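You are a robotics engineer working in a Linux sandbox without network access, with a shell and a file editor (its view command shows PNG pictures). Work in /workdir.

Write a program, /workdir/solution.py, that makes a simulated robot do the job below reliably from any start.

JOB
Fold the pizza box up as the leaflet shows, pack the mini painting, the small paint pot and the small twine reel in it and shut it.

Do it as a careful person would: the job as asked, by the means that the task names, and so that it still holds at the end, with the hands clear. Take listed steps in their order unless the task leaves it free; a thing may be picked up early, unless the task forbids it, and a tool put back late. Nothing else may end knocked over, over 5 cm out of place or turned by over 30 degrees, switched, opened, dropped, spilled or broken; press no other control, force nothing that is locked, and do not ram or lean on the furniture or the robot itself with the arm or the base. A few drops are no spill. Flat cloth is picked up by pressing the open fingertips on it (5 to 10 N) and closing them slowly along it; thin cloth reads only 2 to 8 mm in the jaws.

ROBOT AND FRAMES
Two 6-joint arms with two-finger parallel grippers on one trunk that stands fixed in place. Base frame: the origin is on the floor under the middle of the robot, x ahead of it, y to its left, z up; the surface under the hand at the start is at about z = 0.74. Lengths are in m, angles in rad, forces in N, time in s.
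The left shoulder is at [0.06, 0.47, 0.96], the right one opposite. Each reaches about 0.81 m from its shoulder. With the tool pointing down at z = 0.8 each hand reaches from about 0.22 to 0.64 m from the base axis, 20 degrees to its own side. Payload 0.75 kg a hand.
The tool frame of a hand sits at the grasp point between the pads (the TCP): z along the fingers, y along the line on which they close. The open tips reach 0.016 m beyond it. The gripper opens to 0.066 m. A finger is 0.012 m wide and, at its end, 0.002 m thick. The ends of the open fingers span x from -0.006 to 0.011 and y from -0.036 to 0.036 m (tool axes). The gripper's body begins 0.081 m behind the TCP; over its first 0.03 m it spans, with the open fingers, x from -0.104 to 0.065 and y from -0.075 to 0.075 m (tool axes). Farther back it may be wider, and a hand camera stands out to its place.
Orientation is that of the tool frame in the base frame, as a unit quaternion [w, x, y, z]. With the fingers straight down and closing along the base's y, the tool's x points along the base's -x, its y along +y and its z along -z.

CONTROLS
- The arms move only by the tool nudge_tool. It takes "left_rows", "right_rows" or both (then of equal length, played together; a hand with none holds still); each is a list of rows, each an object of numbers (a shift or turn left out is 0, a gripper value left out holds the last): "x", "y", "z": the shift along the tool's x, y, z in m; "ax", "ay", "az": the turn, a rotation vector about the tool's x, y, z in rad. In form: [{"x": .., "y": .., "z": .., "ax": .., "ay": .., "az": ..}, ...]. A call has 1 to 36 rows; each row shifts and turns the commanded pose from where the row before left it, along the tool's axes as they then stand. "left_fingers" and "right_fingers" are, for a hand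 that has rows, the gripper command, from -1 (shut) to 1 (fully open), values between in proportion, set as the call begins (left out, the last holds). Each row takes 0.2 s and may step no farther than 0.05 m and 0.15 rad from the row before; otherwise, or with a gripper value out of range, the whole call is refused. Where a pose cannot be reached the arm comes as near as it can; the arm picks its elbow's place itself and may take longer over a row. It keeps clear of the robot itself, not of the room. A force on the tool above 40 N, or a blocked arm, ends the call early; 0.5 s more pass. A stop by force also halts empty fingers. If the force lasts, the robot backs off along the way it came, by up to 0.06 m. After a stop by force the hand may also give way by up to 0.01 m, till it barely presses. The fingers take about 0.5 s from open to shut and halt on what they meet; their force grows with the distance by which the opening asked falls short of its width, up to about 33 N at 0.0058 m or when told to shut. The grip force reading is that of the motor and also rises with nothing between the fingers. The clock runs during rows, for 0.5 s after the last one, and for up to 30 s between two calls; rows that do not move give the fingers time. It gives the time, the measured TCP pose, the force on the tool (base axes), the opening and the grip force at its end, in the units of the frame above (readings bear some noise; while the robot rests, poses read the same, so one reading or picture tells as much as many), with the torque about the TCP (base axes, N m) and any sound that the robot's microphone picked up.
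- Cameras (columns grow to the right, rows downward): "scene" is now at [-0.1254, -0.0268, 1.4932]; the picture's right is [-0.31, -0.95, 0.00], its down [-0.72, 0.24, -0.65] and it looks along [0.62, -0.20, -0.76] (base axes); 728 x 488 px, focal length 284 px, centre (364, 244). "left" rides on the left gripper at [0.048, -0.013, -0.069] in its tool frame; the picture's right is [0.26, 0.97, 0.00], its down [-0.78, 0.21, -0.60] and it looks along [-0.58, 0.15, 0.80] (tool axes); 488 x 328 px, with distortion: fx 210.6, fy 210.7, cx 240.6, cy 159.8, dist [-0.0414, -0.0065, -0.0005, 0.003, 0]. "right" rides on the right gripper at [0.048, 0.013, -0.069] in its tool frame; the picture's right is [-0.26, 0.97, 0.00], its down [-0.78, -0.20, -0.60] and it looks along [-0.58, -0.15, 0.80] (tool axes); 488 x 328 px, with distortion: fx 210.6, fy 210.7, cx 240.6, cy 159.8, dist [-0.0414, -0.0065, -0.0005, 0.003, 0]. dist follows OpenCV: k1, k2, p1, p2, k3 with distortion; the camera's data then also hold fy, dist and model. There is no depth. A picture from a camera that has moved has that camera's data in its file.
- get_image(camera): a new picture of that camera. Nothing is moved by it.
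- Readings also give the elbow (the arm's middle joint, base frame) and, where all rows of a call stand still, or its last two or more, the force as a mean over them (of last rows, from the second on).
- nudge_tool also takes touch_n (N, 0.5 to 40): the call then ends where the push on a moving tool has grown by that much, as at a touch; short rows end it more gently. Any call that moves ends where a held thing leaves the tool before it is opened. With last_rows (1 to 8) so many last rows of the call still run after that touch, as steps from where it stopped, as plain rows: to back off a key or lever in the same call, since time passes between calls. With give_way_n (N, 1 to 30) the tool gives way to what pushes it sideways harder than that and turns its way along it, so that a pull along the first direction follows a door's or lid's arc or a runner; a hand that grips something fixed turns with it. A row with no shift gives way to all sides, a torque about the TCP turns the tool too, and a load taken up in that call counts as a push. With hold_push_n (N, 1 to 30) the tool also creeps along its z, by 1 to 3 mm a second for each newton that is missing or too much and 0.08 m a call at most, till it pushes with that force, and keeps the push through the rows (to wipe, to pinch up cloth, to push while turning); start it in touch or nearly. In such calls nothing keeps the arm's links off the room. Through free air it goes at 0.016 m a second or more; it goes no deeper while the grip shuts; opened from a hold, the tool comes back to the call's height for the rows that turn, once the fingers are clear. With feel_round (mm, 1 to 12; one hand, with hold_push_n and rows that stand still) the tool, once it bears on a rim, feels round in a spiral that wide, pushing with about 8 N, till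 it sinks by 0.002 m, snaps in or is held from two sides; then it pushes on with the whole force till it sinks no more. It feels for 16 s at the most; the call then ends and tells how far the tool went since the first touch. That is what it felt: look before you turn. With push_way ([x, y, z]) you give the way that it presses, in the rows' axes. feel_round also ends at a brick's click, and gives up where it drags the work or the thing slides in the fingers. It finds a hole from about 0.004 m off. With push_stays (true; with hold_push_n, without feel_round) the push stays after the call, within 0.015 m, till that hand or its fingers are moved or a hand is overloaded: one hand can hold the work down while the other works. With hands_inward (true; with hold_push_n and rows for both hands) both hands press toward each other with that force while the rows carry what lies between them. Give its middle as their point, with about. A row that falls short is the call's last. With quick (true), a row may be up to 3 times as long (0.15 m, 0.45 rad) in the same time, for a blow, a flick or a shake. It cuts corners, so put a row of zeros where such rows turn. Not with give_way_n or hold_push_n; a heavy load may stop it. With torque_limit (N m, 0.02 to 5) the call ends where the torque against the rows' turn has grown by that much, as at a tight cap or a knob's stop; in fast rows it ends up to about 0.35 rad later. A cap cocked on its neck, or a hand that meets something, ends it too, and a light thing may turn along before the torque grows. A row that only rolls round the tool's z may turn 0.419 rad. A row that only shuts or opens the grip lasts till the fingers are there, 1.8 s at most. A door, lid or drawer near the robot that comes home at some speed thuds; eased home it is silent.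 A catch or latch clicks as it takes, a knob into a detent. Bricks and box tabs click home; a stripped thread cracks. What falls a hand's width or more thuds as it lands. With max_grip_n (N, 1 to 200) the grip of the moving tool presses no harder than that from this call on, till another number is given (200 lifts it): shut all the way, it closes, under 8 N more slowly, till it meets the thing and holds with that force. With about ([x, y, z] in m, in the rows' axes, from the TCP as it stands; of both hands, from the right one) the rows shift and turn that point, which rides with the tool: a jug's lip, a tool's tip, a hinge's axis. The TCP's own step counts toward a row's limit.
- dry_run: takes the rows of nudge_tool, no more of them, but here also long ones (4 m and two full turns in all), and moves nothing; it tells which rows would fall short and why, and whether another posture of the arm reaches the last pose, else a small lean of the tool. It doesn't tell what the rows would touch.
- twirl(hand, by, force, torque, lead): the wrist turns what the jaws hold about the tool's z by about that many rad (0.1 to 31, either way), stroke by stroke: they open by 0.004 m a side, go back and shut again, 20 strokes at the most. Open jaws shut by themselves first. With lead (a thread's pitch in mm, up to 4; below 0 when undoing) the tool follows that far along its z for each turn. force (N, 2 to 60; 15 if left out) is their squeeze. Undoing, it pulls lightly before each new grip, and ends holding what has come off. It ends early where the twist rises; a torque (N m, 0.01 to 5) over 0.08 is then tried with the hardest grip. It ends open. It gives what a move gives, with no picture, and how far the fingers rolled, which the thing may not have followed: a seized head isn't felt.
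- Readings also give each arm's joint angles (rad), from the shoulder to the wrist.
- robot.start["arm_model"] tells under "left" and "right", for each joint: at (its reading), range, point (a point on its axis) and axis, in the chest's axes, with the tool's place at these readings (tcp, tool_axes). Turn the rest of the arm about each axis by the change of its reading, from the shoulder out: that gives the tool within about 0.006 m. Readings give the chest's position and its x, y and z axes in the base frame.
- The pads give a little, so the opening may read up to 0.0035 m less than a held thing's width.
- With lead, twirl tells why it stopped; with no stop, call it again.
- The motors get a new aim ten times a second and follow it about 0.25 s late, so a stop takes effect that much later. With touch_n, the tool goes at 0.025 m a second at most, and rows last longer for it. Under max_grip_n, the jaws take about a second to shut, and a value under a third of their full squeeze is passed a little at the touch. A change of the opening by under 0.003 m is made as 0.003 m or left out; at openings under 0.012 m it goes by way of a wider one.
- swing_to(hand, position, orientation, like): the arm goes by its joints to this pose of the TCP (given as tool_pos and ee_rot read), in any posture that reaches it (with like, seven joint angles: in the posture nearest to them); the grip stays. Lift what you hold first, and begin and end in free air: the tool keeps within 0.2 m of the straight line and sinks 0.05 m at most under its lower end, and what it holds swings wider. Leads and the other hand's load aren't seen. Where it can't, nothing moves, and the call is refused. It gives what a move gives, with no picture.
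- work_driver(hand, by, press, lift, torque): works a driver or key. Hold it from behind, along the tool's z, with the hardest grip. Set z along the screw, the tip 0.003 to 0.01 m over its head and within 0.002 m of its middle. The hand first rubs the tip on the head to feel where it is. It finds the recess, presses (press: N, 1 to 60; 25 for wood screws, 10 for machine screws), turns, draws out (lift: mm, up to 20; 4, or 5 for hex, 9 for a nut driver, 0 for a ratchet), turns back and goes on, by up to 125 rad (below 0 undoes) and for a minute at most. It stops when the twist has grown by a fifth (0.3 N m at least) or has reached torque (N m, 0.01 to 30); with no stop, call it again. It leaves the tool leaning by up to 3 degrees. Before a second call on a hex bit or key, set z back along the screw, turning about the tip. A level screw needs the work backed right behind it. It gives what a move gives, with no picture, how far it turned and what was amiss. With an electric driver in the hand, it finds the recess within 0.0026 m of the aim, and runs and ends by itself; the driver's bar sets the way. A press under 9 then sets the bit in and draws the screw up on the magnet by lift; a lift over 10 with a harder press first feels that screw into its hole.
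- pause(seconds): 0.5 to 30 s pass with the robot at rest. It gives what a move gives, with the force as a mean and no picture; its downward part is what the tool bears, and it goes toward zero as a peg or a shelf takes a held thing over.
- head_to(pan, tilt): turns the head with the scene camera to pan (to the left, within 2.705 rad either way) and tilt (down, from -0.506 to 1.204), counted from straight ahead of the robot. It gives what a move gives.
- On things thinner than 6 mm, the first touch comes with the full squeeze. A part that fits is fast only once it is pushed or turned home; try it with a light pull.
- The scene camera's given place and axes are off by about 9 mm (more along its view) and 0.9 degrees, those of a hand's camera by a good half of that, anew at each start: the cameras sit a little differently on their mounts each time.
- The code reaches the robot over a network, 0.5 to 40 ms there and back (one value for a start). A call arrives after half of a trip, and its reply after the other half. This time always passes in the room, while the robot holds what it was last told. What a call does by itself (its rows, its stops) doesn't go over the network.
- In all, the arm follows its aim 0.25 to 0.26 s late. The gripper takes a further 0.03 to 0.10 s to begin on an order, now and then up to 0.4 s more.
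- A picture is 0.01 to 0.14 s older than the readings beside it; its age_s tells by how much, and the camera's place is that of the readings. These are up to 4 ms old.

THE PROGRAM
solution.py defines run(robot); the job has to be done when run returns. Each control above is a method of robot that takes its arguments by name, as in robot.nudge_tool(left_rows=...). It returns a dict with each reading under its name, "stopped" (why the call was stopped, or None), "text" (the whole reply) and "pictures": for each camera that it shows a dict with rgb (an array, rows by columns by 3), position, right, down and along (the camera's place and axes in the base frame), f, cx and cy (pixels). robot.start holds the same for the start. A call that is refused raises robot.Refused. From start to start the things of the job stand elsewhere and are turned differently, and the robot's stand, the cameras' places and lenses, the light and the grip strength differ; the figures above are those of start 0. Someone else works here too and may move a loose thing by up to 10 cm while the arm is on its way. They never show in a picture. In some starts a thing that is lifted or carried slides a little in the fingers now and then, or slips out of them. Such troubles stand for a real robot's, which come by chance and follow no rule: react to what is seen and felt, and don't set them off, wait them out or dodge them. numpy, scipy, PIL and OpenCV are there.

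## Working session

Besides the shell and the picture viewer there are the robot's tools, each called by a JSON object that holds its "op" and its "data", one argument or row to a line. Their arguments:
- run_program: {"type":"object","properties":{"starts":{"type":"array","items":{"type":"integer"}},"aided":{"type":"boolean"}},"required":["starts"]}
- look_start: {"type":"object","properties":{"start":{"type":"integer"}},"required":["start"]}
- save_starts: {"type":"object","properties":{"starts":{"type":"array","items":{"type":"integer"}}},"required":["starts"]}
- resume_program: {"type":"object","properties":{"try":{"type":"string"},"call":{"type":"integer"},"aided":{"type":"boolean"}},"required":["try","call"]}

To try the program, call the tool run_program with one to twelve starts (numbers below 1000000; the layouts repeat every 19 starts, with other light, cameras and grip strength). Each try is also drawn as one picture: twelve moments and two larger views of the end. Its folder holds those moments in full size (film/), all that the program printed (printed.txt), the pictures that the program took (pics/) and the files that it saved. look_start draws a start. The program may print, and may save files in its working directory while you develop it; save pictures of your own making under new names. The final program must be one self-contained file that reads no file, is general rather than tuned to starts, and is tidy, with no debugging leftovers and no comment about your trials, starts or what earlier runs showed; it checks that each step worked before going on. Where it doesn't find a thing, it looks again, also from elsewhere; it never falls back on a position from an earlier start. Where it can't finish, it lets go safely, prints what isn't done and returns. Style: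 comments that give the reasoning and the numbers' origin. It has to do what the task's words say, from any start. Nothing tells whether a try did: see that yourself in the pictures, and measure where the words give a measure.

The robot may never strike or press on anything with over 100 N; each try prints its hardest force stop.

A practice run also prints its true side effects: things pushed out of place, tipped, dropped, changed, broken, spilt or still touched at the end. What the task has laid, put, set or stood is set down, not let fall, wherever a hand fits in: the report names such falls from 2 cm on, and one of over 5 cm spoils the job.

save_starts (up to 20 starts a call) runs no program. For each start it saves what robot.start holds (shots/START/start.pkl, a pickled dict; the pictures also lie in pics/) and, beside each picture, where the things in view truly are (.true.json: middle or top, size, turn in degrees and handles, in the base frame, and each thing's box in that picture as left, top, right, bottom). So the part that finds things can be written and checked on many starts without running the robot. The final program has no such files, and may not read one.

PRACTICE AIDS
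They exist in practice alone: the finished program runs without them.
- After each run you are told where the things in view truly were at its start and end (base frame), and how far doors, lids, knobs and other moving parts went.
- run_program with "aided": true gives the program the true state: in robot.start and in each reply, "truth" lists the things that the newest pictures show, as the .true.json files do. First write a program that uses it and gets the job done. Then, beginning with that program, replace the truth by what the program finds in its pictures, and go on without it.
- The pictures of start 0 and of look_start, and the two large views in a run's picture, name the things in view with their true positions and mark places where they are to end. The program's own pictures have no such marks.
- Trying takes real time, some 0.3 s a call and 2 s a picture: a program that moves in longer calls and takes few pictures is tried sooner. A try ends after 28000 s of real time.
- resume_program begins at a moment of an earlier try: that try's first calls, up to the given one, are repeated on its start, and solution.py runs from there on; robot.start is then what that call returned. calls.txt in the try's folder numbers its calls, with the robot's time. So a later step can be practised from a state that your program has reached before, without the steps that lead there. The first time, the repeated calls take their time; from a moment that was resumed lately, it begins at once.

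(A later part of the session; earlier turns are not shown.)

```bash
cd /workdir; cat src/f_fold.py
```

```text
# ---------------------------------------------------------------- folding

# The creases spring back: bent to an angle they come to rest at about 0.55 of it, less 5 degrees.
# So each has to be bent nearly double to stay upright.

FLAT = 4        # degrees below which a panel's edge is as good as on the table


class Pinch:
    """Folds a panel up with one hand: one fingertip pins the card inside the crease, the other takes the edge.

    The hand tilts about the inner fingertip. Lengths are in mm, angles in degrees."""

    # Where to take each panel: a point of its crease, the way to its edge, and its width.
    PANELS = {"far side": ((91.6, 0, 3), U, 48), "near side": ((-91.6, 0, 3), -U, 48),
              "far wing": ((87, -250, 3), U, 40), "near wing": ((-87, -250, 3), -U, 40),
              "flap": ((0, -327.4, 3), -V, 40.2)}

    def __init__(self, bench, name, side):
        self.bench, self.arm, self.side = bench, bench.right, side
        self.crease, self.out, self.length = self.PANELS[name]
        self.anchor = self.inside(18)
        self.tilt, self.eased = 0.0, 0.0

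    def inside(self, by):
        return self.crease - self.out * (by + 2)        # the fingertip is 2 mm thick

    def pose(self, tilt, width, force=(0, 0, 0), anchor=None):
        R = tool_axes(self.out * sind(tilt) - UP * cosd(tilt), -self.side * (self.out * cosd(tilt) + UP * sind(tilt)))
        return Pose(self.anchor if anchor is None else anchor, R, finger(self.side, (width + 4) * MM), force, width * MM)

    def extremes(self):
        near, far = self.inside(13), self.inside(self.length + 2)
        return [self.pose(0, 66, anchor=near), self.pose(-4, 66, anchor=near), self.pose(25, 50, anchor=near),
                self.pose(50, 50, anchor=near), self.pose(50, 15, anchor=near), self.pose(36, 20, anchor=far)]

    @property
    def width(self):
        return self.arm.width / MM

    def land(self, inside, tilt, width, force):
        self.anchor, self.tilt, self.eased = self.inside(inside), tilt, 0.0
        pose = self.pose(tilt, width)
        self.bench.follow(self.arm, [pose.at_height(70), pose.at_height(9)], pose.width, max_grip_n=200)
        self.bench.push(self.arm, [pose.but(force=-UP * f) for f in np.linspace(4, force, 3)], most=28)

    def step(self, tilt, width, opening, grip, down, inward=0.0, rate=5.0, rows=1):
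        """Tilts on, `rate` degrees a row, while the inner fingertip stays pressed on its spot.

        width is what the jaws are expected to come to, opening what they are told."""
        # A call ends at a force reading of 40 N, so press less while it is over 31.
        excess = self.arm.force - 31
        self.eased = max(0.0, self.eased + (excess if excess > 0 else excess / 2))
        force = -UP * max(8, down - self.eased) - self.out * inward
        rows = max(rows, int(abs(tilt - self.tilt) / rate) + 1)
        widths = np.linspace(self.width if abs(width - self.width) <= 5 else width, width, rows + 1)[1:]
        poses = [self.pose(t, w, force) for t, w in zip(np.linspace(self.tilt, tilt, rows + 1)[1:], widths)]
        self.tilt = tilt
        self.bench.push(self.arm, poses, None if opening is None else opening * MM, 31, max_grip_n=grip)

    def catch(self, angle, inside, down):
        """Lands astride the panel and closes lightly on its edge."""
        reach = self.length * cosd(angle)
        inside = min(inside, 63 - reach)
        width, tilt = inside + reach, -1.0
        self.land(inside, -3.6 if angle < FLAT else tilt, min(66, width + 4.5), down)
        if angle < FLAT:
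            # Both fingertips bear now, one on the card and one on the table: ease the outer one
            # off the table, or it would stick there.
            inner, outer = (self.bench.where(self.arm, finger(s * self.side, self.arm.width)) for s in (1, -1))
            tilt = np.degrees((outer[2] - inner[2]) / self.width) + 0.45
            self.step(tilt, self.width, None, 200, down, rows=2)
        self.step(tilt, width, width - 8, 9, down, 2, rows=3)
        self.anchor[:2] = self.bench.where(self.arm, finger(self.side, self.arm.width + 4 * MM))[:2]

    def loosen(self, angle, inside, grip):
        """From flat the edge comes along only by friction on the pad's very tip: squeeze, and tilt slowly."""
        self.catch(angle, inside, 26)
        self.step(self.tilt, self.width - 1, self.width - 6, grip, 26, 4, rows=2)
        self.step(24, self.width - 1, None, grip, 26, 4, rate=1.0)

    def lift(self, angle):
        """With the edge some way up the pad a light squeeze will do; more would push the card through."""
        self.catch(angle, 18, 24)
        inside = np.clip(self.width - self.length * cosd(angle), 0, 20)
        for tilt in (16, 32, 48):
            drop = min(inside * sind(tilt) + self.length * sind(angle), self.length)
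            width = inside * cosd(tilt) + np.sqrt(self.length ** 2 - drop ** 2) - 2
            self.step(tilt, width, width - 8, 9, 24, 3, rate=2.5)

    def close_on(self, inside, angle, most_tilt, upto):
        """With the panel's edge well up the outer pad, closing the jaws bends it on."""
        self.land(inside, 0, 66, 17)
        last = None
        angles = np.arange(angle + 8, upto + 0.1)
        for a in angles:
            tilt = np.clip(a - (78 if angle < 60 else 88), 0, most_tilt)
            # The opening at which the pad touches the edge, or its tip the panel's face.
            width = ((self.length * cosd(a) + inside) * cosd(tilt) + (self.length * sind(a) - 1.5) * sind(tilt)
                     + 1.5 * sind(a - tilt))
            if a - tilt > 85:
                width = max(width, (inside * sind(a) + 1.5 * (1 + cosd(a))) / sind(a - tilt))
            if last is None or tilt - last[0] >= 16 or last[1] - width >= 8 or a == angles[-1]:
                last = (tilt, width)
                self.step(tilt, max(width, self.width - 9), max(0, width - 1), 12, 17, 2)

    def fold(self, angle, upto):
        self.close_on(min(self.length + 2, 61 - self.length * cosd(angle)), angle, 50, upto)

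    def flatten(self, angle, tilt):
        """With the inner finger beyond the panel's reach, the outer one lays it down; the less tilt, the flatter."""
        self.close_on(self.length + 2, angle, 36, 150)
        for t in np.linspace(36, tilt, int((36 - tilt) / 11) + 2):
            self.step(t, 20, 20, 200, 24, 3)

    def leave(self):
        """Lets the panel spring back slowly, so that it does not fling the box, and lifts the hand."""
        tilt, width = self.tilt, self.width
        n = int((66 - width) / 8) + 1
        for k in range(n + 1):
            now = width + (66 - width) * k / n
            with contextlib.suppress(Stopped):
                self.step(tilt * (1 - k / n), now, now if k else None, 12, 12)
        self.bench.withdraw(self.arm, OPEN)


def toward(angle):
    """The direction in the box's (v, z) plane at an angle from v."""
    return np.array([0, cosd(angle), sind(angle)])


def on_roll(front, rolled, out):
    """The point `out` mm from the roll on the inner wall's outside, the roll's two creases sharing `rolled`."""
    return (np.array([0, 96.4, 1.5]) + 48.2 * toward(front) + 6 * toward(front + rolled / 2)
            + out * toward(front + rolled) + 1.5 * toward(front + rolled - 90))


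def on_lid(back, lid, out, off=0.0):
    """The point `out` mm from the lid's crease and `off` mm from the card's middle toward its outside."""
    return (np.array([0, -96.5, 1.5]) + 48 * toward(180 - back) + out * toward(180 - back - lid)
            + off * toward(270 - back - lid))


def pitched(axis):
    """A tool that closes in the box's (v, z) plane, its body lying toward(axis) from its tips."""
    return tool_axes(-toward(axis), toward(axis - 90))


DOUBLE_WALL = 0.013     # the jaws read 8 mm on the rolled front wall


class Folder(Bench):
    """The leaflet's steps. Each is tried, looked at, and tried again where it fell short."""

    def fold_up(self, name, least, upto=141):
        """Steps 2 and 6: a side wall, wing or flap, till it rests at `least` degrees or more."""
        pinches = [Pinch(self, name, side) for side in (1, -1)]
        flattest = 24 if name.endswith("side") else 32
        holds = itertools.cycle(((18, 14), (18, 16), (11, 14), (18, 12), (18, 18)))
        for _ in range(24):
            if self.box[name] >= least:
                return
            pinch = pinches[self.prepare([[(self.right, p.extremes())] for p in pinches], -0.015 * pinches[0].out)]
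            angle = self.box[name]
            with contextlib.suppress(Stopped):
                if angle < FLAT:
                    pinch.loosen(angle, *next(holds))
                elif angle < 21:
                    pinch.lift(angle)
                elif angle < 62:
                    pinch.fold(angle, upto)
                else:
                    pinch.flatten(angle, flattest)
            pinch.leave()
            ears = [name.split()[0] + end + " ear" for end in (" front", " back") if name.endswith("side")]
            # A side wall that is laid right down presses its ears against the bottom and bends them outward.
            self.look(self.right, [{name: a, **dict.fromkeys(ears, b)} for a in range(0, 118, 3)
                                   for b in ((0, -10, -20) if a > 65 and ears else (0,))])
            if angle >= 62:
                flattest = max(5, flattest - 10)
            elif angle >= 21:
                upto = min(141, upto + 8)
        raise Stuck("the %s does not stay up" % name)

    def fold_ear(self, side, end):
        """Step 3: one finger sweeps the ear round, then the jaws squeeze it against the side wall.

        The left hand pins the front of the blank, or the box would just turn."""
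        name, arm = "%s %s ear" % (side, end), self.right
        s, e = 1 if side == "far" else -1, 1 if end == "front" else -1
        lean = 20 * (e > 0)     # the front ears are at the end of the arm's reach

        def pose(inward, beyond, z, width, out=0, yaw=0.0, force=0):
            """The outer fingertip, counted from the ear's crease; it pushes square to the ear."""
            at = (s * (91.7 - inward), e * (92.9 + beyond + (46 - z) * 0.7 * np.tan(np.radians(lean))), z)
            closing = rot_z(np.radians(s * e * yaw * (lean + 4))) @ U * e
            return Pose(at, leaning(s * out, -e * lean, closing), finger(s * e, width * MM),
                        force * unit([-s * beyond, -e * inward, 0]), width * MM)

        # Pushed near its top, the ear tips the side wall over and digs its lower corner into the card.
        # So the finger leans outward and turns with the ear, to touch it with its tip alone.
        behind = [pose(-50, 10, 14, 66), pose(-36, 30, 13, 66, 4, 0.5), pose(-14, 45, 12, 66, 10, 1)]
        sweep = [pose(-14, 45, 12, 40, 10, 1, 1), pose(10, 48, 12, 40, 10, 1, 4), pose(26, 38, 14, 40, 10, 0.7, 5),
                 pose(30, 22, 18, 40, 5, 0.2, 6), pose(24, 4, 20, 40, force=6)]
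        # Nearly shut, the jaws come out past the ear's face, so that the inner finger gets behind it.
        round_it = [([pose(16, 4, 20, 26)], 0.017),
                    ([pose(14, 4, 20, 12), pose(12, 20, 20, 12), pose(0, 21, 20, 12)], 0.017),
                    ([pose(-32, 21, 20, 56)], 0.022), ([pose(-32, 0, 20, 56), pose(-28, -30, 20, 56)], 0.01)]
        pins = [Pose((0, 185, 3), leaning(-10, lean, (-0.35, 1, 0)), width=0.0) for lean in (28, 38)]
        extremes = [behind[0], behind[2], sweep[2], round_it[2][0][0], round_it[3][0][1]]
        for _ in range(5):
            pin = pins[self.prepare([[(self.left, [pin]), (arm, extremes)] for pin in pins])]
            with contextlib.suppress(Stopped):
                self.hold_down(self.left, pin, 21)
                self.follow(arm, behind, OPEN, 0.01)
                self.push(arm, blended(sweep, 0.007) + sweep[-1:], 0.04)
                for poses, step in round_it:
                    self.follow(arm, poses, poses[0].width, step)
                self.grip(arm, 0.014 * (end == "front"), max_grip_n=10)
                self.grip(arm, 0.056, max_grip_n=200)
                self.follow(arm, [pose(-30, 22, 20, 56)])
            self.withdraw(arm, 0.056)
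            self.withdraw(self.left)
            self.look(arm, [{name: a} for a in range(-45, 130, 4)])
            if self.box[name] > 72:
                return
        raise Stuck("the %s does not stay in" % name)

    def look_at_front(self):
        self.look(self.left, [{"front": front, "top": rolled * 0.55, "inner": rolled * 0.45}
                              for front in range(0, 96, 6) for rolled in (0, 10, 20, 32, 46, 62, 80, 100, 125, 175)
                              if rolled <= 2 * front + 10])

    def pin_floor(self):
        return Pose((0, -65, 3), leaning(0, -30, U), width=0.0)

    def raise_front(self):
        """Step 4, while the right hand pins the bottom: the left pries the edge up, then lifts from under it."""
        arm, tip = self.left, finger(1, OPEN)
        steep, flat = leaning(-10, 15, V), leaning(-10, 30, V)
        pry = [Pose((0, v, 0.6), steep, tip, (0, along, down)) for v, along, down in
               ((206, 0, -6), (202, 0, -9), (198.3, -3, -9), (198.3, -7, -9), (198.3, -11, -8), (198.3, -11, -4),
                (198.3, -11, 0))]
        pry_up = [Pose(on_roll(a, 0.7 * a, 47.7) + 0.8 * UP, steep, tip, 2.5 * toward(a + 90) - 11 * toward(1.3 * a))
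                  for a in (2, 6, 11, 17, 23)]
        under = [Pose((0, v, z), flat, tip) for v, z in ((212, 2), (203, 1), (192, 1.5))]
        lift = [Pose(on_roll(a, rolled, 40), flat, tip)
                for a, rolled in ((10, 15), (30, 22), (50, 24), (70, 24), (86, 24))]
        for _ in range(8):
            if self.box["front"] > 28:
                return
            self.prepare([[(self.right, [self.pin_floor()]), (arm, [pry[0], under[0], lift[-1]])]])
            gap = on_roll(self.box["front"], self.box["top"] + self.box["inner"], 47)[2]
            with contextlib.suppress(Stopped):
                self.hold_down(self.right, self.pin_floor(), 20)
                if gap < 7:
                    self.follow(arm, [pry[0].but((0, 208, 4))], OPEN)
                    self.push(arm, pry)
                    self.push(arm, pry_up)
                    self.follow(arm, [pry[0].but((0, v, z)) for v, z in ((196, 35), (204, 25), (212, 10))], step=0.015)
                else:
                    self.follow(arm, [under[0].hover(), under[0].at_height(10)], OPEN)
                self.follow(arm, under, step=0.007)
                self.follow(arm, lift, step=0.008)
                self.follow(arm, lift[3:1:-1] + [under[0].but((0, v, z)) for v, z in ((170, 70), (185, 80), (185, 110))])
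            self.withdraw(arm)
            self.withdraw(self.right)
            self.look_at_front()
        raise Stuck("the front wall does not come up")

    def roll_front(self):
        """Step 5: one finger leads the inner wall over and down, and the jaws close it on the front wall."""
        arm = self.left

        def leading(front, rolled, out, lean, width, off=0):
            return Pose(on_roll(front, rolled, out) + off * toward(front + rolled - 90), leaning(-5, lean, V),
                        finger(-1, width * MM), width=width * MM)

        def closing(z, lean, width, down):
            return Pose((0, 99.5, z), leaning(-5, lean, V), finger(1, max(width, 9) * MM), (0, -2, -down), width * MM)

        # The outer finger keeps the front wall upright. The inner one stays on the inner wall's face
        # till that is 55 degrees down, or its edge would jam on the pad; then it takes the edge itself,
        # for the tabs drag on the bottom and need the leverage.
        over = [closing(*step) for step in ((40, 10, 44, 6), (36, 4, 40, 8), (28, 0, 34, 8), (20, 0, 28, 8), (12, 0, 28, 7))]
        for _ in range(7):
            front, rolled = self.box["front"], min(self.box["top"] + self.box["inner"], 115)
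            if rolled < 55:
                start = leading(front, rolled + 5, 42, 40, 56, off=15)
                up = [leading(max(a, front), max(b, rolled), 42, lean, 56) for a, b, lean in
                      ((55, 22, 40), (72, 28, 35), (86, 35, 30), (86, 60, 22), (87, 80, 16))]
            else:       # once it has been bent, the inner wall no longer drags the front wall up
                start = leading(front, rolled, 36, np.clip(195 - front - rolled, 10, 48), 60, off=15)
                up = [leading(a, rolled, 35, np.clip(195 - a - rolled, 10, 48), 45) for a in np.linspace(front, 88, 4)]
            self.prepare([[(self.right, [self.pin_floor()]),
                           (arm, [start.at_height(start.at[2] + 30), start, over[0], over[2], closing(5, 0, 9, 0)])]])
            with contextlib.suppress(Stopped):
                self.hold_down(self.right, self.pin_floor(), 20)
                self.follow(arm, [start], start.width)
                self.follow(arm, up, up[0].width, 0.008)
                for each in over:
                    self.push(arm, [each] * 2, each.width, max_grip_n=200)
                for width in (27, 23, 23):
                    for each in (closing(4.5, 0, width, 8), closing(5, 0, 19, 0), closing(6, 0, 0, -1)):
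                        self.push(arm, [each] * (2 if each.width else 4), each.width)
                    if not DOUBLE_WALL < arm.width < 0.024:
                        break
                if arm.width < DOUBLE_WALL:
                    self.click_home()
            self.let_go_of_front()
            if self.heard.count("click") >= 2:
                self.box = self.box.bent({"front": 90, "top": 81, "inner": 98, "far side": 89, "near side": 89,
                                          "far front ear": 90, "near front ear": 90})
                return
            self.look_at_front()
        raise Stuck("the inner wall does not click home")

    def click_home(self):
        """The tabs go into their slots when the pads, squeezing the double wall, are pushed down along it."""
        arm = self.left
        for u, grip in ((0, 20), (0, 17), (0, 24), (25, 24), (-25, 24), (0, 30)):
            astride = Pose((u, 93.5, 24), leaning(-5, 0, V), width=0.016)
            self.follow(arm, [astride, astride], astride.width, 0.006)
            self.grip(arm, 0.0, max_grip_n=grip)
            self.grip(arm, 0.0)
            for force, rows in ((16, 3), (30, 3), (8, 2)):
                self.push(arm, [astride.but(astride.at - 12 * UP, -UP * force)] * rows, most=36)
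            if self.heard.count("click") >= 2:
                return

    def let_go_of_front(self):
        if self.left.width < DOUBLE_WALL:
            self.withdraw(self.left, 0.03)
        else:       # the inner wall will spring back: make room for it
            with contextlib.suppress(Stopped):
                self.follow(self.left, [Pose((0, 76, max(20, self.where(self.left)[2])), leaning(-5, 0, V))], OPEN)
            self.withdraw(self.left, OPEN)
        self.withdraw(self.right)

    def look_at_lid(self, arm):
        self.look(arm, [{"back": back, "lid": lid} for back in range(0, 93, 6) for lid in range(0, 93, 6)
                        if lid <= back + 6])

    def raise_back(self):
        """Step 7, while the left hand pins the bottom: the right lifts the lid by its flap, then forks it over."""
        arm = self.right
        pin = Pose((0, 10, 3), leaning(0, 35, V), width=0.0)

        def by_flap(back, out=20):
            flap = 180 - back - self.box["flap"]
            return Pose(on_lid(back, 0, 183 + min(4, 0.15 * back)) + out * toward(flap),
                        pitched(flap + min(12, 0.3 * back)), width=0.04)

        def fork(back, lid, out, off, axis):
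            return Pose(on_lid(back, lid, out, off), pitched(axis), finger(-1, OPEN))

        over = [fork(*step) for step in ((35, 3, 165, 2, 145), (55, 7, 162, 2, 135), (70, 10, 160, 2, 120),
                                         (85, 15, 160, 2, 100), (90, 33, 160, 2, 82))]
        back_again = [fork(*step) for step in ((85, 15, 160, 2, 100), (60, 12, 160, 2, 122), (38, 10, 165, 5, 138),
                                               (38, 10, 225, 5, 138))]
        for _ in range(6):
            back, lid = self.box["back"], self.box["lid"]
            if back + lid > 35:
                return
            if back + lid < 9:
                self.prepare([[(self.left, [pin]), (arm, [by_flap(0, 70), by_flap(0), by_flap(58)])]])
                with contextlib.suppress(Stopped):
                    self.hold_down(self.left, pin, 15)
                    self.follow(arm, [by_flap(0, 70), by_flap(0)], 0.04)
                    self.grip(arm, 0.0, max_grip_n=20)
                    self.follow(arm, [by_flap(a) for a in np.r_[np.linspace(5, 58, 11), np.linspace(53, 18, 7)]], step=0.02)
                    self.grip(arm, 0.04, max_grip_n=200)
                    self.follow(arm, [by_flap(18, 75)], step=0.02)
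            else:
                under = [fork(back, lid, *step) for step in
                         ((215, -90, 110), (225, -20, 125), (205, 15, 135), (168, 12, 140))]
                self.prepare([[(self.left, [pin]), (arm, under[:2] + over[::2])]])
                with contextlib.suppress(Stopped):
                    self.hold_down(self.left, pin, 15)
                    self.follow(arm, under, OPEN, 0.02)
                    self.follow(arm, over + back_again)
            self.withdraw(arm, max(0.04, arm.width))
            self.withdraw(self.left)
            self.look_at_lid(None)
        raise Stuck("the back wall does not stay up")

    def shut_lid(self):
        """Step 8. The right hand lays the lid down with one finger while its other backs the back wall.

        The left first stops the box from sliding, then wipes the flap in behind the front wall.
        The lid has no catch: it holds because the flap springs against the inner wall."""
        right, left = self.right, self.left

        def lean(back, lid, out, off, axis, force=0):
            return Pose(on_lid(back, lid, out, off), pitched(axis), finger(1, 0.06), force * toward(90 - back - lid), 0.06)

        def wipe(v, z, tilt):
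            return Pose((0, v, z), leaning(-3, tilt, -U), np.array([0.008, 0, 0.017]), width=0.04)

        def press(force, *steps):
            poses = [lean(90, lid, 52, 2, axis, force) for lid, axis in steps]
            self.push(right, poses + poses[-1:])

        stop = Pose((0, 115, 40), leaning(-5, 55, V), width=0.0)
        for _ in range(3):
            back, lid = self.box["back"], self.box["lid"]
            behind = [lean(back, lid, *step) for step in ((235, 70, 150), (215, 45, 150), (130, 30, 155), (105, 15, 160))]
            over = [lean(*step) for step in ((55, 14, 90, 2, 162), (70, 20, 75, 2, 160), (85, 25, 62, 2, 150),
                                             (90, 35, 55, 2, 142), (90, 48, 52, 2, 136)) if step[0] + step[1] > back + lid]
            self.prepare([[(left, [stop, stop.but((0, 100, 32)), wipe(110, 56, 0), wipe(86, 56, 10)]),
                           (right, behind[::3] + over[::2] + [lean(90, 90, 52, 2, 107)])]])
            with contextlib.suppress(Stopped):
                self.follow(left, [stop.but((0, 112, 32)), stop.but((0, 100, 32))], 0.0, 0.008)
                self.follow(right, behind, 0.06, 0.02)
                self.follow(right, over)
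                press(4, (55, 132), (61, 128), (67, 124))
                self.follow(left, [stop.but((0, 150, 50)), stop.but((0, 170, 90))], step=0.02)
                self.box = self.box.bent({"back": 90, "lid": 65})
                self.travel(left, left.reach(*wipe(150, 90, 10).tool(self.box.place)), 0.04)
                self.follow(left, [wipe(135, 60, 3)], step=0.02)
                self.follow(left, [wipe(110, 56, 0), wipe(100, 56, 2), wipe(92, 56, 6), wipe(86, 56, 10)], step=0.006)
                press(5, (72, 120), (78, 116))
                self.follow(left, [wipe(87, 56, 15)], step=0.006)
                press(7, (84, 112))
                self.follow(left, [wipe(110, 60, 15), wipe(150, 100, 15)], step=0.02)
                press(11, (90, 107))
            self.withdraw(left)
            self.withdraw(right)
            self.box = self.box.bent({"flap": 88})
            for arm in (left, right):
                self.park(arm)
            self.look_at_lid(None)
            if self.box["back"] > 82 and self.box["lid"] > 84:
                return
        raise Stuck("the lid does not stay shut")
```

```bash
cd /workdir; cat src/e_job.py
```

```text
# ---------------------------------------------------------------- working on the box

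PARK = {"left": np.array([0.28, 0.50, 1.03]), "right": np.array([0.28, -0.55, 1.03])}  # out of the scene's view
HOVER = 80              # mm from the table to the fingertips, between two moves; the walls are 51 high
EASE_AS_LENGTH = 0.06   # m of room that count as much as 1 rad of a joint's ease
ROOMY, AMPLE = 0.008, 0.022     # room with which the box is left where it is, and beyond which more is no gain
U, V = np.eye(3)[:2]


class Pose:
    """A hand's pose in the box's frame: the tool's `point` lies `at` (mm) and pushes with `force` (N)."""

    def __init__(self, at, R, point=TIP, force=(0, 0, 0), width=OPEN):
        self.at, self.R, self.point = np.array(at, float), R, point
        self.force, self.width = np.array(force, float), width

    def but(self, at=None, force=(0, 0, 0)):
        return Pose(self.at if at is None else at, self.R, self.point, force, self.width)

    def at_height(self, z):
        return self.but(np.r_[self.at[:2], z])

    def hover(self):
        return self.at_height(max(self.at[2], HOVER))

    def tool(self, place):
        """The tool's (p, R) with the box at a place, or at each of many."""
        turn = rot_z(place[..., 2])
        origin = np.stack([place[..., 0], place[..., 1], np.full(place.shape[:-1], TABLE)], -1)
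        return origin + turn @ (self.at * MM - self.R @ self.point), turn @ self.R


def blended(poses, step):
    """The Poses after the first, with more of them in between, so that they lie `step` m apart at most."""
    path = []
    for a, b in zip(poses, poses[1:]):
        steps = between((a.at * MM, a.R), (b.at * MM, b.R), step)
        for k, (_, R) in enumerate(steps, 1):
            at, point, force = (x + (y - x) * k / len(steps) for x, y in ((a.at, b.at), (a.point, b.point), (a.force, b.force)))
            path.append(Pose(at, R, point, force, b.width))
    return path


def leaning(toward_u, toward_v, closing):
    """A tool that points down while its body leans by so many degrees toward u and v."""
    return tool_axes(-np.r_[np.tan(np.radians([toward_u, toward_v])), 1], np.array(closing, float))


class Bench(Hands):
    """Knows where the box is, moves it where there is room, and brings the hands to it."""

    def __init__(self, robot):
        super().__init__(robot)
        self.left, self.right = self.arms["left"], self.arms["right"]
        self.box = self.room = self.scene_error = None
        self.looked = None      # the arm that looked last, and its posture then
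        self.pinned = None      # the arm that holds the box down, and the posture in which it does
        self.carrying = False
        self.undone = []        # what could not be made sure of

    # ---- finding out

    def from_above(self):
        shot = self.shot("scene")
        return shot, shot.given.moved(self.scene_error)

    def find_things(self):
        """Finds the flat blank and what stands round it; turns the head until all of it is seen."""
        for aside in (None, 0.0, -0.35, 0.35):
            if aside is not None:
                self.note(self.robot.head_to(pan=aside, tilt=0.9))
            above = self.shot("scene")
            self.box, fit = find_box(above, above.given, [Box([0.4, -0.1, 0])], np.arange(-60, 61, 2), 0.35)
            self.room = Room(above, above.given, self.box)
            if fit > 0.45 and self.room.tray is not None and self.room.leaflet is not None:
                return above
        raise Stuck("the blank, the tray and the leaflet were not all found")

    def survey_postures(self, arm, count):
        """Postures, as unlike as can be, from which the arm's camera sees much of the blank."""
        outline = self.box.points(EDGES[0][::4], EDGES[2][::4])
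        found = []
        for turn, lean, way, x, y, z in itertools.product(
                np.radians(range(-120, 121, 60)), (0.15, 0.55), np.radians(range(0, 360, 60)),
                (0.31, 0.38), self.box.place[1] + np.array([-0.12, 0.04, 0.2]), (0.84, 0.9)):
            p = np.array([x, y, z])
            R = rot(lean * np.array([np.cos(way), np.sin(way), 0])) @ rot_z(turn) @ DOWN
            q = arm.inverse(p, R)
            # As long as the arm's errors are unknown, it needs 4 cm of room.
            if arm.ease(q) < 0.1 or abs(q[3]) > 1.0 or self.room.room_at(arm.hull(q, OPEN)).min() < 0.04:
                continue
            camera = arm.given_camera.carried(p, R)
            at = camera.project(outline)
            lowest = np.where(np.abs(at[:, 0] - 240) < 80, 310, 130)    # the fingers fill the lower corners
            seen = (at > 10).all(1) & (at[:, 0] < 478) & (at[:, 1] < lowest)
            found.append((np.sum(seen / np.linalg.norm(outline - camera.t, axis=1)), q))
        found.sort(key=lambda entry: -entry[0])
        good = [q for _, q in found[:max(count * 4, len(found) // 4)]]
        chosen = good[:1]
        while len(chosen) < min(count, len(good)):
            chosen.append(max(good, key=lambda q: min(np.linalg.norm((q - c) * [2, 1, 1, 2, 2, 0.5])
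                                                      for c in chosen)))
        return sorted(chosen, key=lambda q: q[5])

    def survey(self):
        """Finds the blank, and measures on it the errors of the cameras and of the joint readings."""
        for arm in self.arms.values():
            self.swing(arm, PARK[arm.name], DOWN)
        for _ in range(3):
            above = self.find_things()
            camera, _ = fit_camera_to_box(above, above.given, self.box, (6, 3, 2))
            views = self.views_of_blank(self.right) + self.views_of_blank(self.left)
            again = self.shot("scene")
            good, bad = Matches(again, camera, self.box, 2).tally(camera, self.box)
            if bad > 0.5 * good:
                continue        # someone has moved the blank meanwhile
            if min(sum(shot.name == name for shot, _ in views) for name in HANDS) < 3:
                continue
            self.scene_error, self.box, misfit = calibrate(self.arms, above, camera, self.box, views)
            room = Room(*self.from_above(), self.box)
            if misfit < 0.6 and room.tray is not None and room.leaflet is not None:
                self.room = room
                for arm in self.arms.values():
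                    arm.correct(arm.usual_offsets)
                return
        raise Stuck("the cameras could not be measured on the blank")

    def views_of_blank(self, arm):
        shots, views = [], []
        for q in self.survey_postures(arm, 7):
            self.travel(arm, q, OPEN)
            shots.append(self.shot(arm.name))
        self.park(arm)
        arm.mount = fit_mount(arm, shots)
        for shot in shots:
            fits = [fit_camera_to_box(shot, arm.camera(shot.joints).moved(np.r_[0, 0, 0, 0, 0, turn]), self.box,
                                      (30, 16, 8, 4, 2)) for turn in (0, -0.07, 0.07)]
            camera, agreeing = max(fits, key=lambda fit: fit[1])
            if agreeing > 60:
                views.append((shot, camera))
        return views

    def look(self, arm=None, guesses=()):
        """Measures the box anew, and with an arm's camera that arm's errors in its present posture."""
        for _ in range(3):
            above, camera = self.from_above()
            box, play, share = track(self.box, above, camera, guesses, arm, arm and self.shot(arm.name))
            if share > 0.6:
                self.box = box
                if arm:
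                    arm.correct(arm.usual_offsets + play)
                self.looked = (arm, arm.goal) if arm else None
                return
            for each in self.arms.values():     # look again with nothing in the way
                self.park(each)
            arm = None
        raise Stuck("the box is not as it should look")

    # ---- moving the hands

    def play(self, arm, postures, width=None, **options):
        """Card that springs out from between the jaws ends a call, and the other hand's push: both are taken up again."""
        self.looked = None
        for _ in range(4):
            try:
                return super().play(arm, postures, width, **options)
            except Slipped as slip:
                if self.carrying:
                    raise
                postures = slip.args[0]
                if self.pinned and self.pinned[0] is not arm:
                    super().play(*self.pinned)
        raise Stopped("the card keeps springing out of the jaws")

    def clearance(self, arm, postures):
        """The least room that the hand has in each of the postures."""
        hull = arm.hull(np.array(postures), OPEN)
        room = np.minimum(self.room.room_at(hull), hull[..., 2] - TABLE)
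        other = self.left if arm is self.right else self.right
        card = self.box.cloud()
        for points, radius, below in ((other.hull(other.goal, OPEN), 0.035, False),
                                      (card[card[:, 2] > TABLE + 0.01], 0.02, True)):
            apart = hull[:, :, None] - points
            if below:       # the hand is not to pass under any card either
                gap = np.maximum(np.linalg.norm(apart[..., :2], axis=-1) - radius, apart[..., 2])
            else:
                gap = np.linalg.norm(apart, axis=-1) - radius
            room = np.minimum(room, gap.min(-1, initial=1.0))
        return room.min(-1)

    def travel(self, arm, q, width=None):
        """By the joints to a posture in free air, on a way lifted as far as is needed."""
        if arm.lost:
            self.swing(arm, *arm.forward(arm.joints))
        needed = min(0.015, *self.clearance(arm, [arm.goal, q])) - 0.002
        ways = []
        for lift in (0.0, 0.03, 0.06, 0.1, 0.15):
            stops = [arm.goal, q]
            for end in stops[:2] if lift else ():
                p, R = arm.forward(end)
                raised = arm.inverse(p + lift * (UP + 0.3 * unit(PARK[arm.name] - p)), R)
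                stops.insert(-1, raised if arm.ease(raised) > -0.1 and abs(raised - end).max() < 1.5 else end)
            path = []
            for a, b in zip(stops, stops[1:]):
                n = int(max(1, np.ceil(np.abs((b - a) / [1, 1, 1, 1.6, 1.6, 2]).max() / 0.06)))
                path += [a + (b - a) * i / n for i in range(1, n + 1)]
            ways.append((self.clearance(arm, path).min(), path))
            if ways[-1][0] >= needed:
                break
        self.play(arm, max(ways, key=lambda way: way[0])[1] + [q], width)

    def park(self, arm):
        q = arm.inverse(PARK[arm.name], DOWN)
        if np.abs(q - arm.goal).max() > 0.1:
            self.travel(arm, q)

    def follow(self, arm, poses, width=None, step=0.012, **options):
        """Straight moves through Poses."""
        self.move(arm, [pose.tool(self.box.place) for pose in poses], width, step, **options)

    def push(self, arm, poses, width=None, most=32, **options):
        """A row for each of the Poses, with its force. Returns the postures."""
        postures, q = [], arm.goal
        for pose in poses:
            p, R = pose.tool(self.box.place)
            postures.append(arm.pressing(p + R @ pose.point, R, pose.point, self.box.R @ pose.force, q, most))
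            q = postures[-1][0]
        self.play(arm, postures, width, **options)
        return postures

    def where(self, arm, point=TIP):
        """Where a point of the tool truly is, in the box's frame (mm)."""
        p, R = arm.pose()
        return (p + R @ point - self.box.origin) @ self.box.R / MM

    def hold_down(self, arm, pose, force):
        """Pins the card to the table with the shut fingertips."""
        self.follow(arm, [pose.at_height(9)], 0.0, max_grip_n=200)
        self.pinned = arm, self.push(arm, [pose.but(force=-UP * f) for f in np.linspace(3, force, 3)])

    def withdraw(self, arm, width=None, way=UP):
        """Backs the hand out, upward unless told otherwise, whatever it may brush against."""
        if self.pinned and self.pinned[0] is arm:
            self.pinned = None
        for _ in range(3):
            p, R = arm.forward(arm.goal)
            rise = max(0.01, TABLE + (HOVER + 15) * MM - p[2]) / way[2]
            with contextlib.suppress(Stopped):
                return self.move(arm, [(p + way * 0.003, R), (p + way * rise, R)], width, max_grip_n=200)
            width = OPEN        # it may have caught hold of something

    # ---- placing the box

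    def room_for(self, work, places):
        """The least room (m) that the work [(arm, Poses)] has with the box at each of the places."""
        least = np.full(len(places), 1.0)
        for arm, poses in work:
            for pose in poses:
                q = arm.inverse(*pose.tool(places))
                hull, commanded = arm.hull(q, pose.width), arm.hull(q - arm.offsets, pose.width)
                room = np.minimum(self.room.room_at(hull), self.room.from_plate(commanded))
                room = np.where(hull[..., 2] < TABLE + 0.004, np.minimum(room, self.room.on_table(hull)), room)
                least = np.minimum(least, np.minimum(room.min(-1), arm.ease(q) * EASE_AS_LENGTH))
        return least

    def room_for_box(self, places, drift=np.zeros(3)):
        points = (self.box.points(EDGES[0][::9], EDGES[2][::9]) - self.box.origin) @ self.box.R + drift
        points = points @ np.swapaxes(rot_z(places[:, 2]), -1, -2) + np.c_[places[:, :2], [TABLE] * len(places)][:, None]
        return np.minimum(self.room.room_at(points).min(-1), self.room.on_table(places) - 0.08)

    def handles(self):
        """Poses in which the right hand can move the box: clamping a side wall, else pressing on the bottom."""
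        clamps = [Pose((s * 91.6, 0, 28), leaning(0, lean, closing), width=0.045)
                  for s, name in ((1, "far side"), (-1, "near side")) if self.box[name] > 65
                  for lean in (-10, -25) for closing in (U, -U)]
        return clamps or [Pose((u, 0, 3), leaning(0, lean, closing), force=-15 * UP, width=0.0)
                          for u in (-40, 0, 50) for lean in (0, -20) for closing in (V, U)]

    def better_place(self, works, drift, least):
        """A handle and the place to which it can bring the box, where a work has more than `least` room."""
        here, handles = self.box.place, self.handles()
        turns = here[2:] if handles[0].force.any() else np.radians(np.arange(-28, 29, 4))  # pressing only slides it
        places = np.array(list(itertools.product(np.arange(0.28, 0.53, 0.008), np.arange(-0.28, 0.03, 0.012), turns)))
        room = np.minimum(self.room_for_box(places, drift) + ROOMY, AMPLE)
        places, room = places[room > least], room[room > least]
        room = np.minimum(room, np.max([self.room_for(work, places) for work in works], axis=0))
        way = np.linalg.norm((places - here) * [1, 1, 0.2], axis=1)
        for k in np.argsort(0.04 * way - room)[:200]:
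            path = np.linspace(here, places[k], 9)
            passing = self.room_for_box(path)
            if room[k] > least and passing.min() > min(passing[0], 0.003) - 0.002:
                grips = [self.room_for([(self.right, [handle, handle.hover()])], path).min() for handle in handles]
                if max(grips) > 0:
                    return handles[np.argmax(np.minimum(grips, 0.015))], places[k]
        return None

    def shift(self, handle, place):
        arm, pressing = self.right, handle.force.any()
        self.park(self.left)
        self.approach(arm, handle)
        places = np.linspace(self.box.place, place, 12)[1:]
        try:
            if pressing:
                # The fingers grip the card better (0.55) than the card grips the table (0.35).
                self.hold_down(arm, handle, -handle.force[2])
                force = handle.force - 0.35 * handle.force[2] * unit(np.r_[place[:2] - self.box.place[:2], 0])
                postures = [arm.pressing(p + R @ TIP, R, TIP, force, arm.goal) for p, R in map(handle.tool, places)]
                self.play(arm, postures + postures[-1:])
            else:
                name = "far side" if handle.at[0] > 0 else "near side"
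                astride = handle.but(handle.at + np.sign(handle.at[0]) * U * 35 * cosd(self.box[name]))
                self.follow(arm, [astride.hover(), astride], handle.width)
                self.follow(arm, [handle, handle], 0.0, max_grip_n=20)
                self.move(arm, list(map(handle.tool, places)), step=0.02)
                self.grip(arm, 0.04, max_grip_n=200)
            self.box = Box(place, self.box.angles)
        except Stopped:
            self.box = Box((self.box.place + place) / 2, self.box.angles)
        self.withdraw(arm, None if pressing else 0.04)
        self.look()

    def approach(self, arm, pose):
        """Brings the hand over a pose and looks from there, unless it has just done that."""
        q = arm.reach(*pose.hover().tool(self.box.place))
        if not (self.looked and self.looked[0] is arm and np.abs(q - self.looked[1]).max() < 0.2):
            self.travel(arm, q, pose.width)
            self.look(arm)
        self.travel(arm, arm.reach(*pose.hover().tool(self.box.place)), pose.width)

    def prepare(self, works, drift=np.zeros(3)):
        """Makes room for one of the works [(arm, Poses)] and brings its hands over their first poses.

        drift is how the work may push the box along. Returns the number of the work chosen."""
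        def rooms():
            here = self.box.place[None]
            return np.minimum([self.room_for(work, here)[0] for work in works],
                              self.room_for_box(here, drift)[0] + ROOMY)

        for _ in range(6):
            room = rooms()
            move = self.better_place(works, drift, room.max() + 0.004) if room.max() < ROOMY else None
            if move:
                self.shift(*move)
                continue
            if room.max() < -0.012:
                raise Stuck("there is no room to work in")
            chosen = int(np.argmax(np.minimum(room, AMPLE)))
            for arm in self.arms.values():
                if all(arm is not used for used, _ in works[chosen]):
                    self.park(arm)
            for arm, poses in works[chosen]:
                self.approach(arm, poses[0])
            if rooms()[chosen] > min(room[chosen], ROOMY) - 0.004:      # else it has been moved meanwhile
                return chosen
        raise Stuck("the box does not stay where it is put")
```

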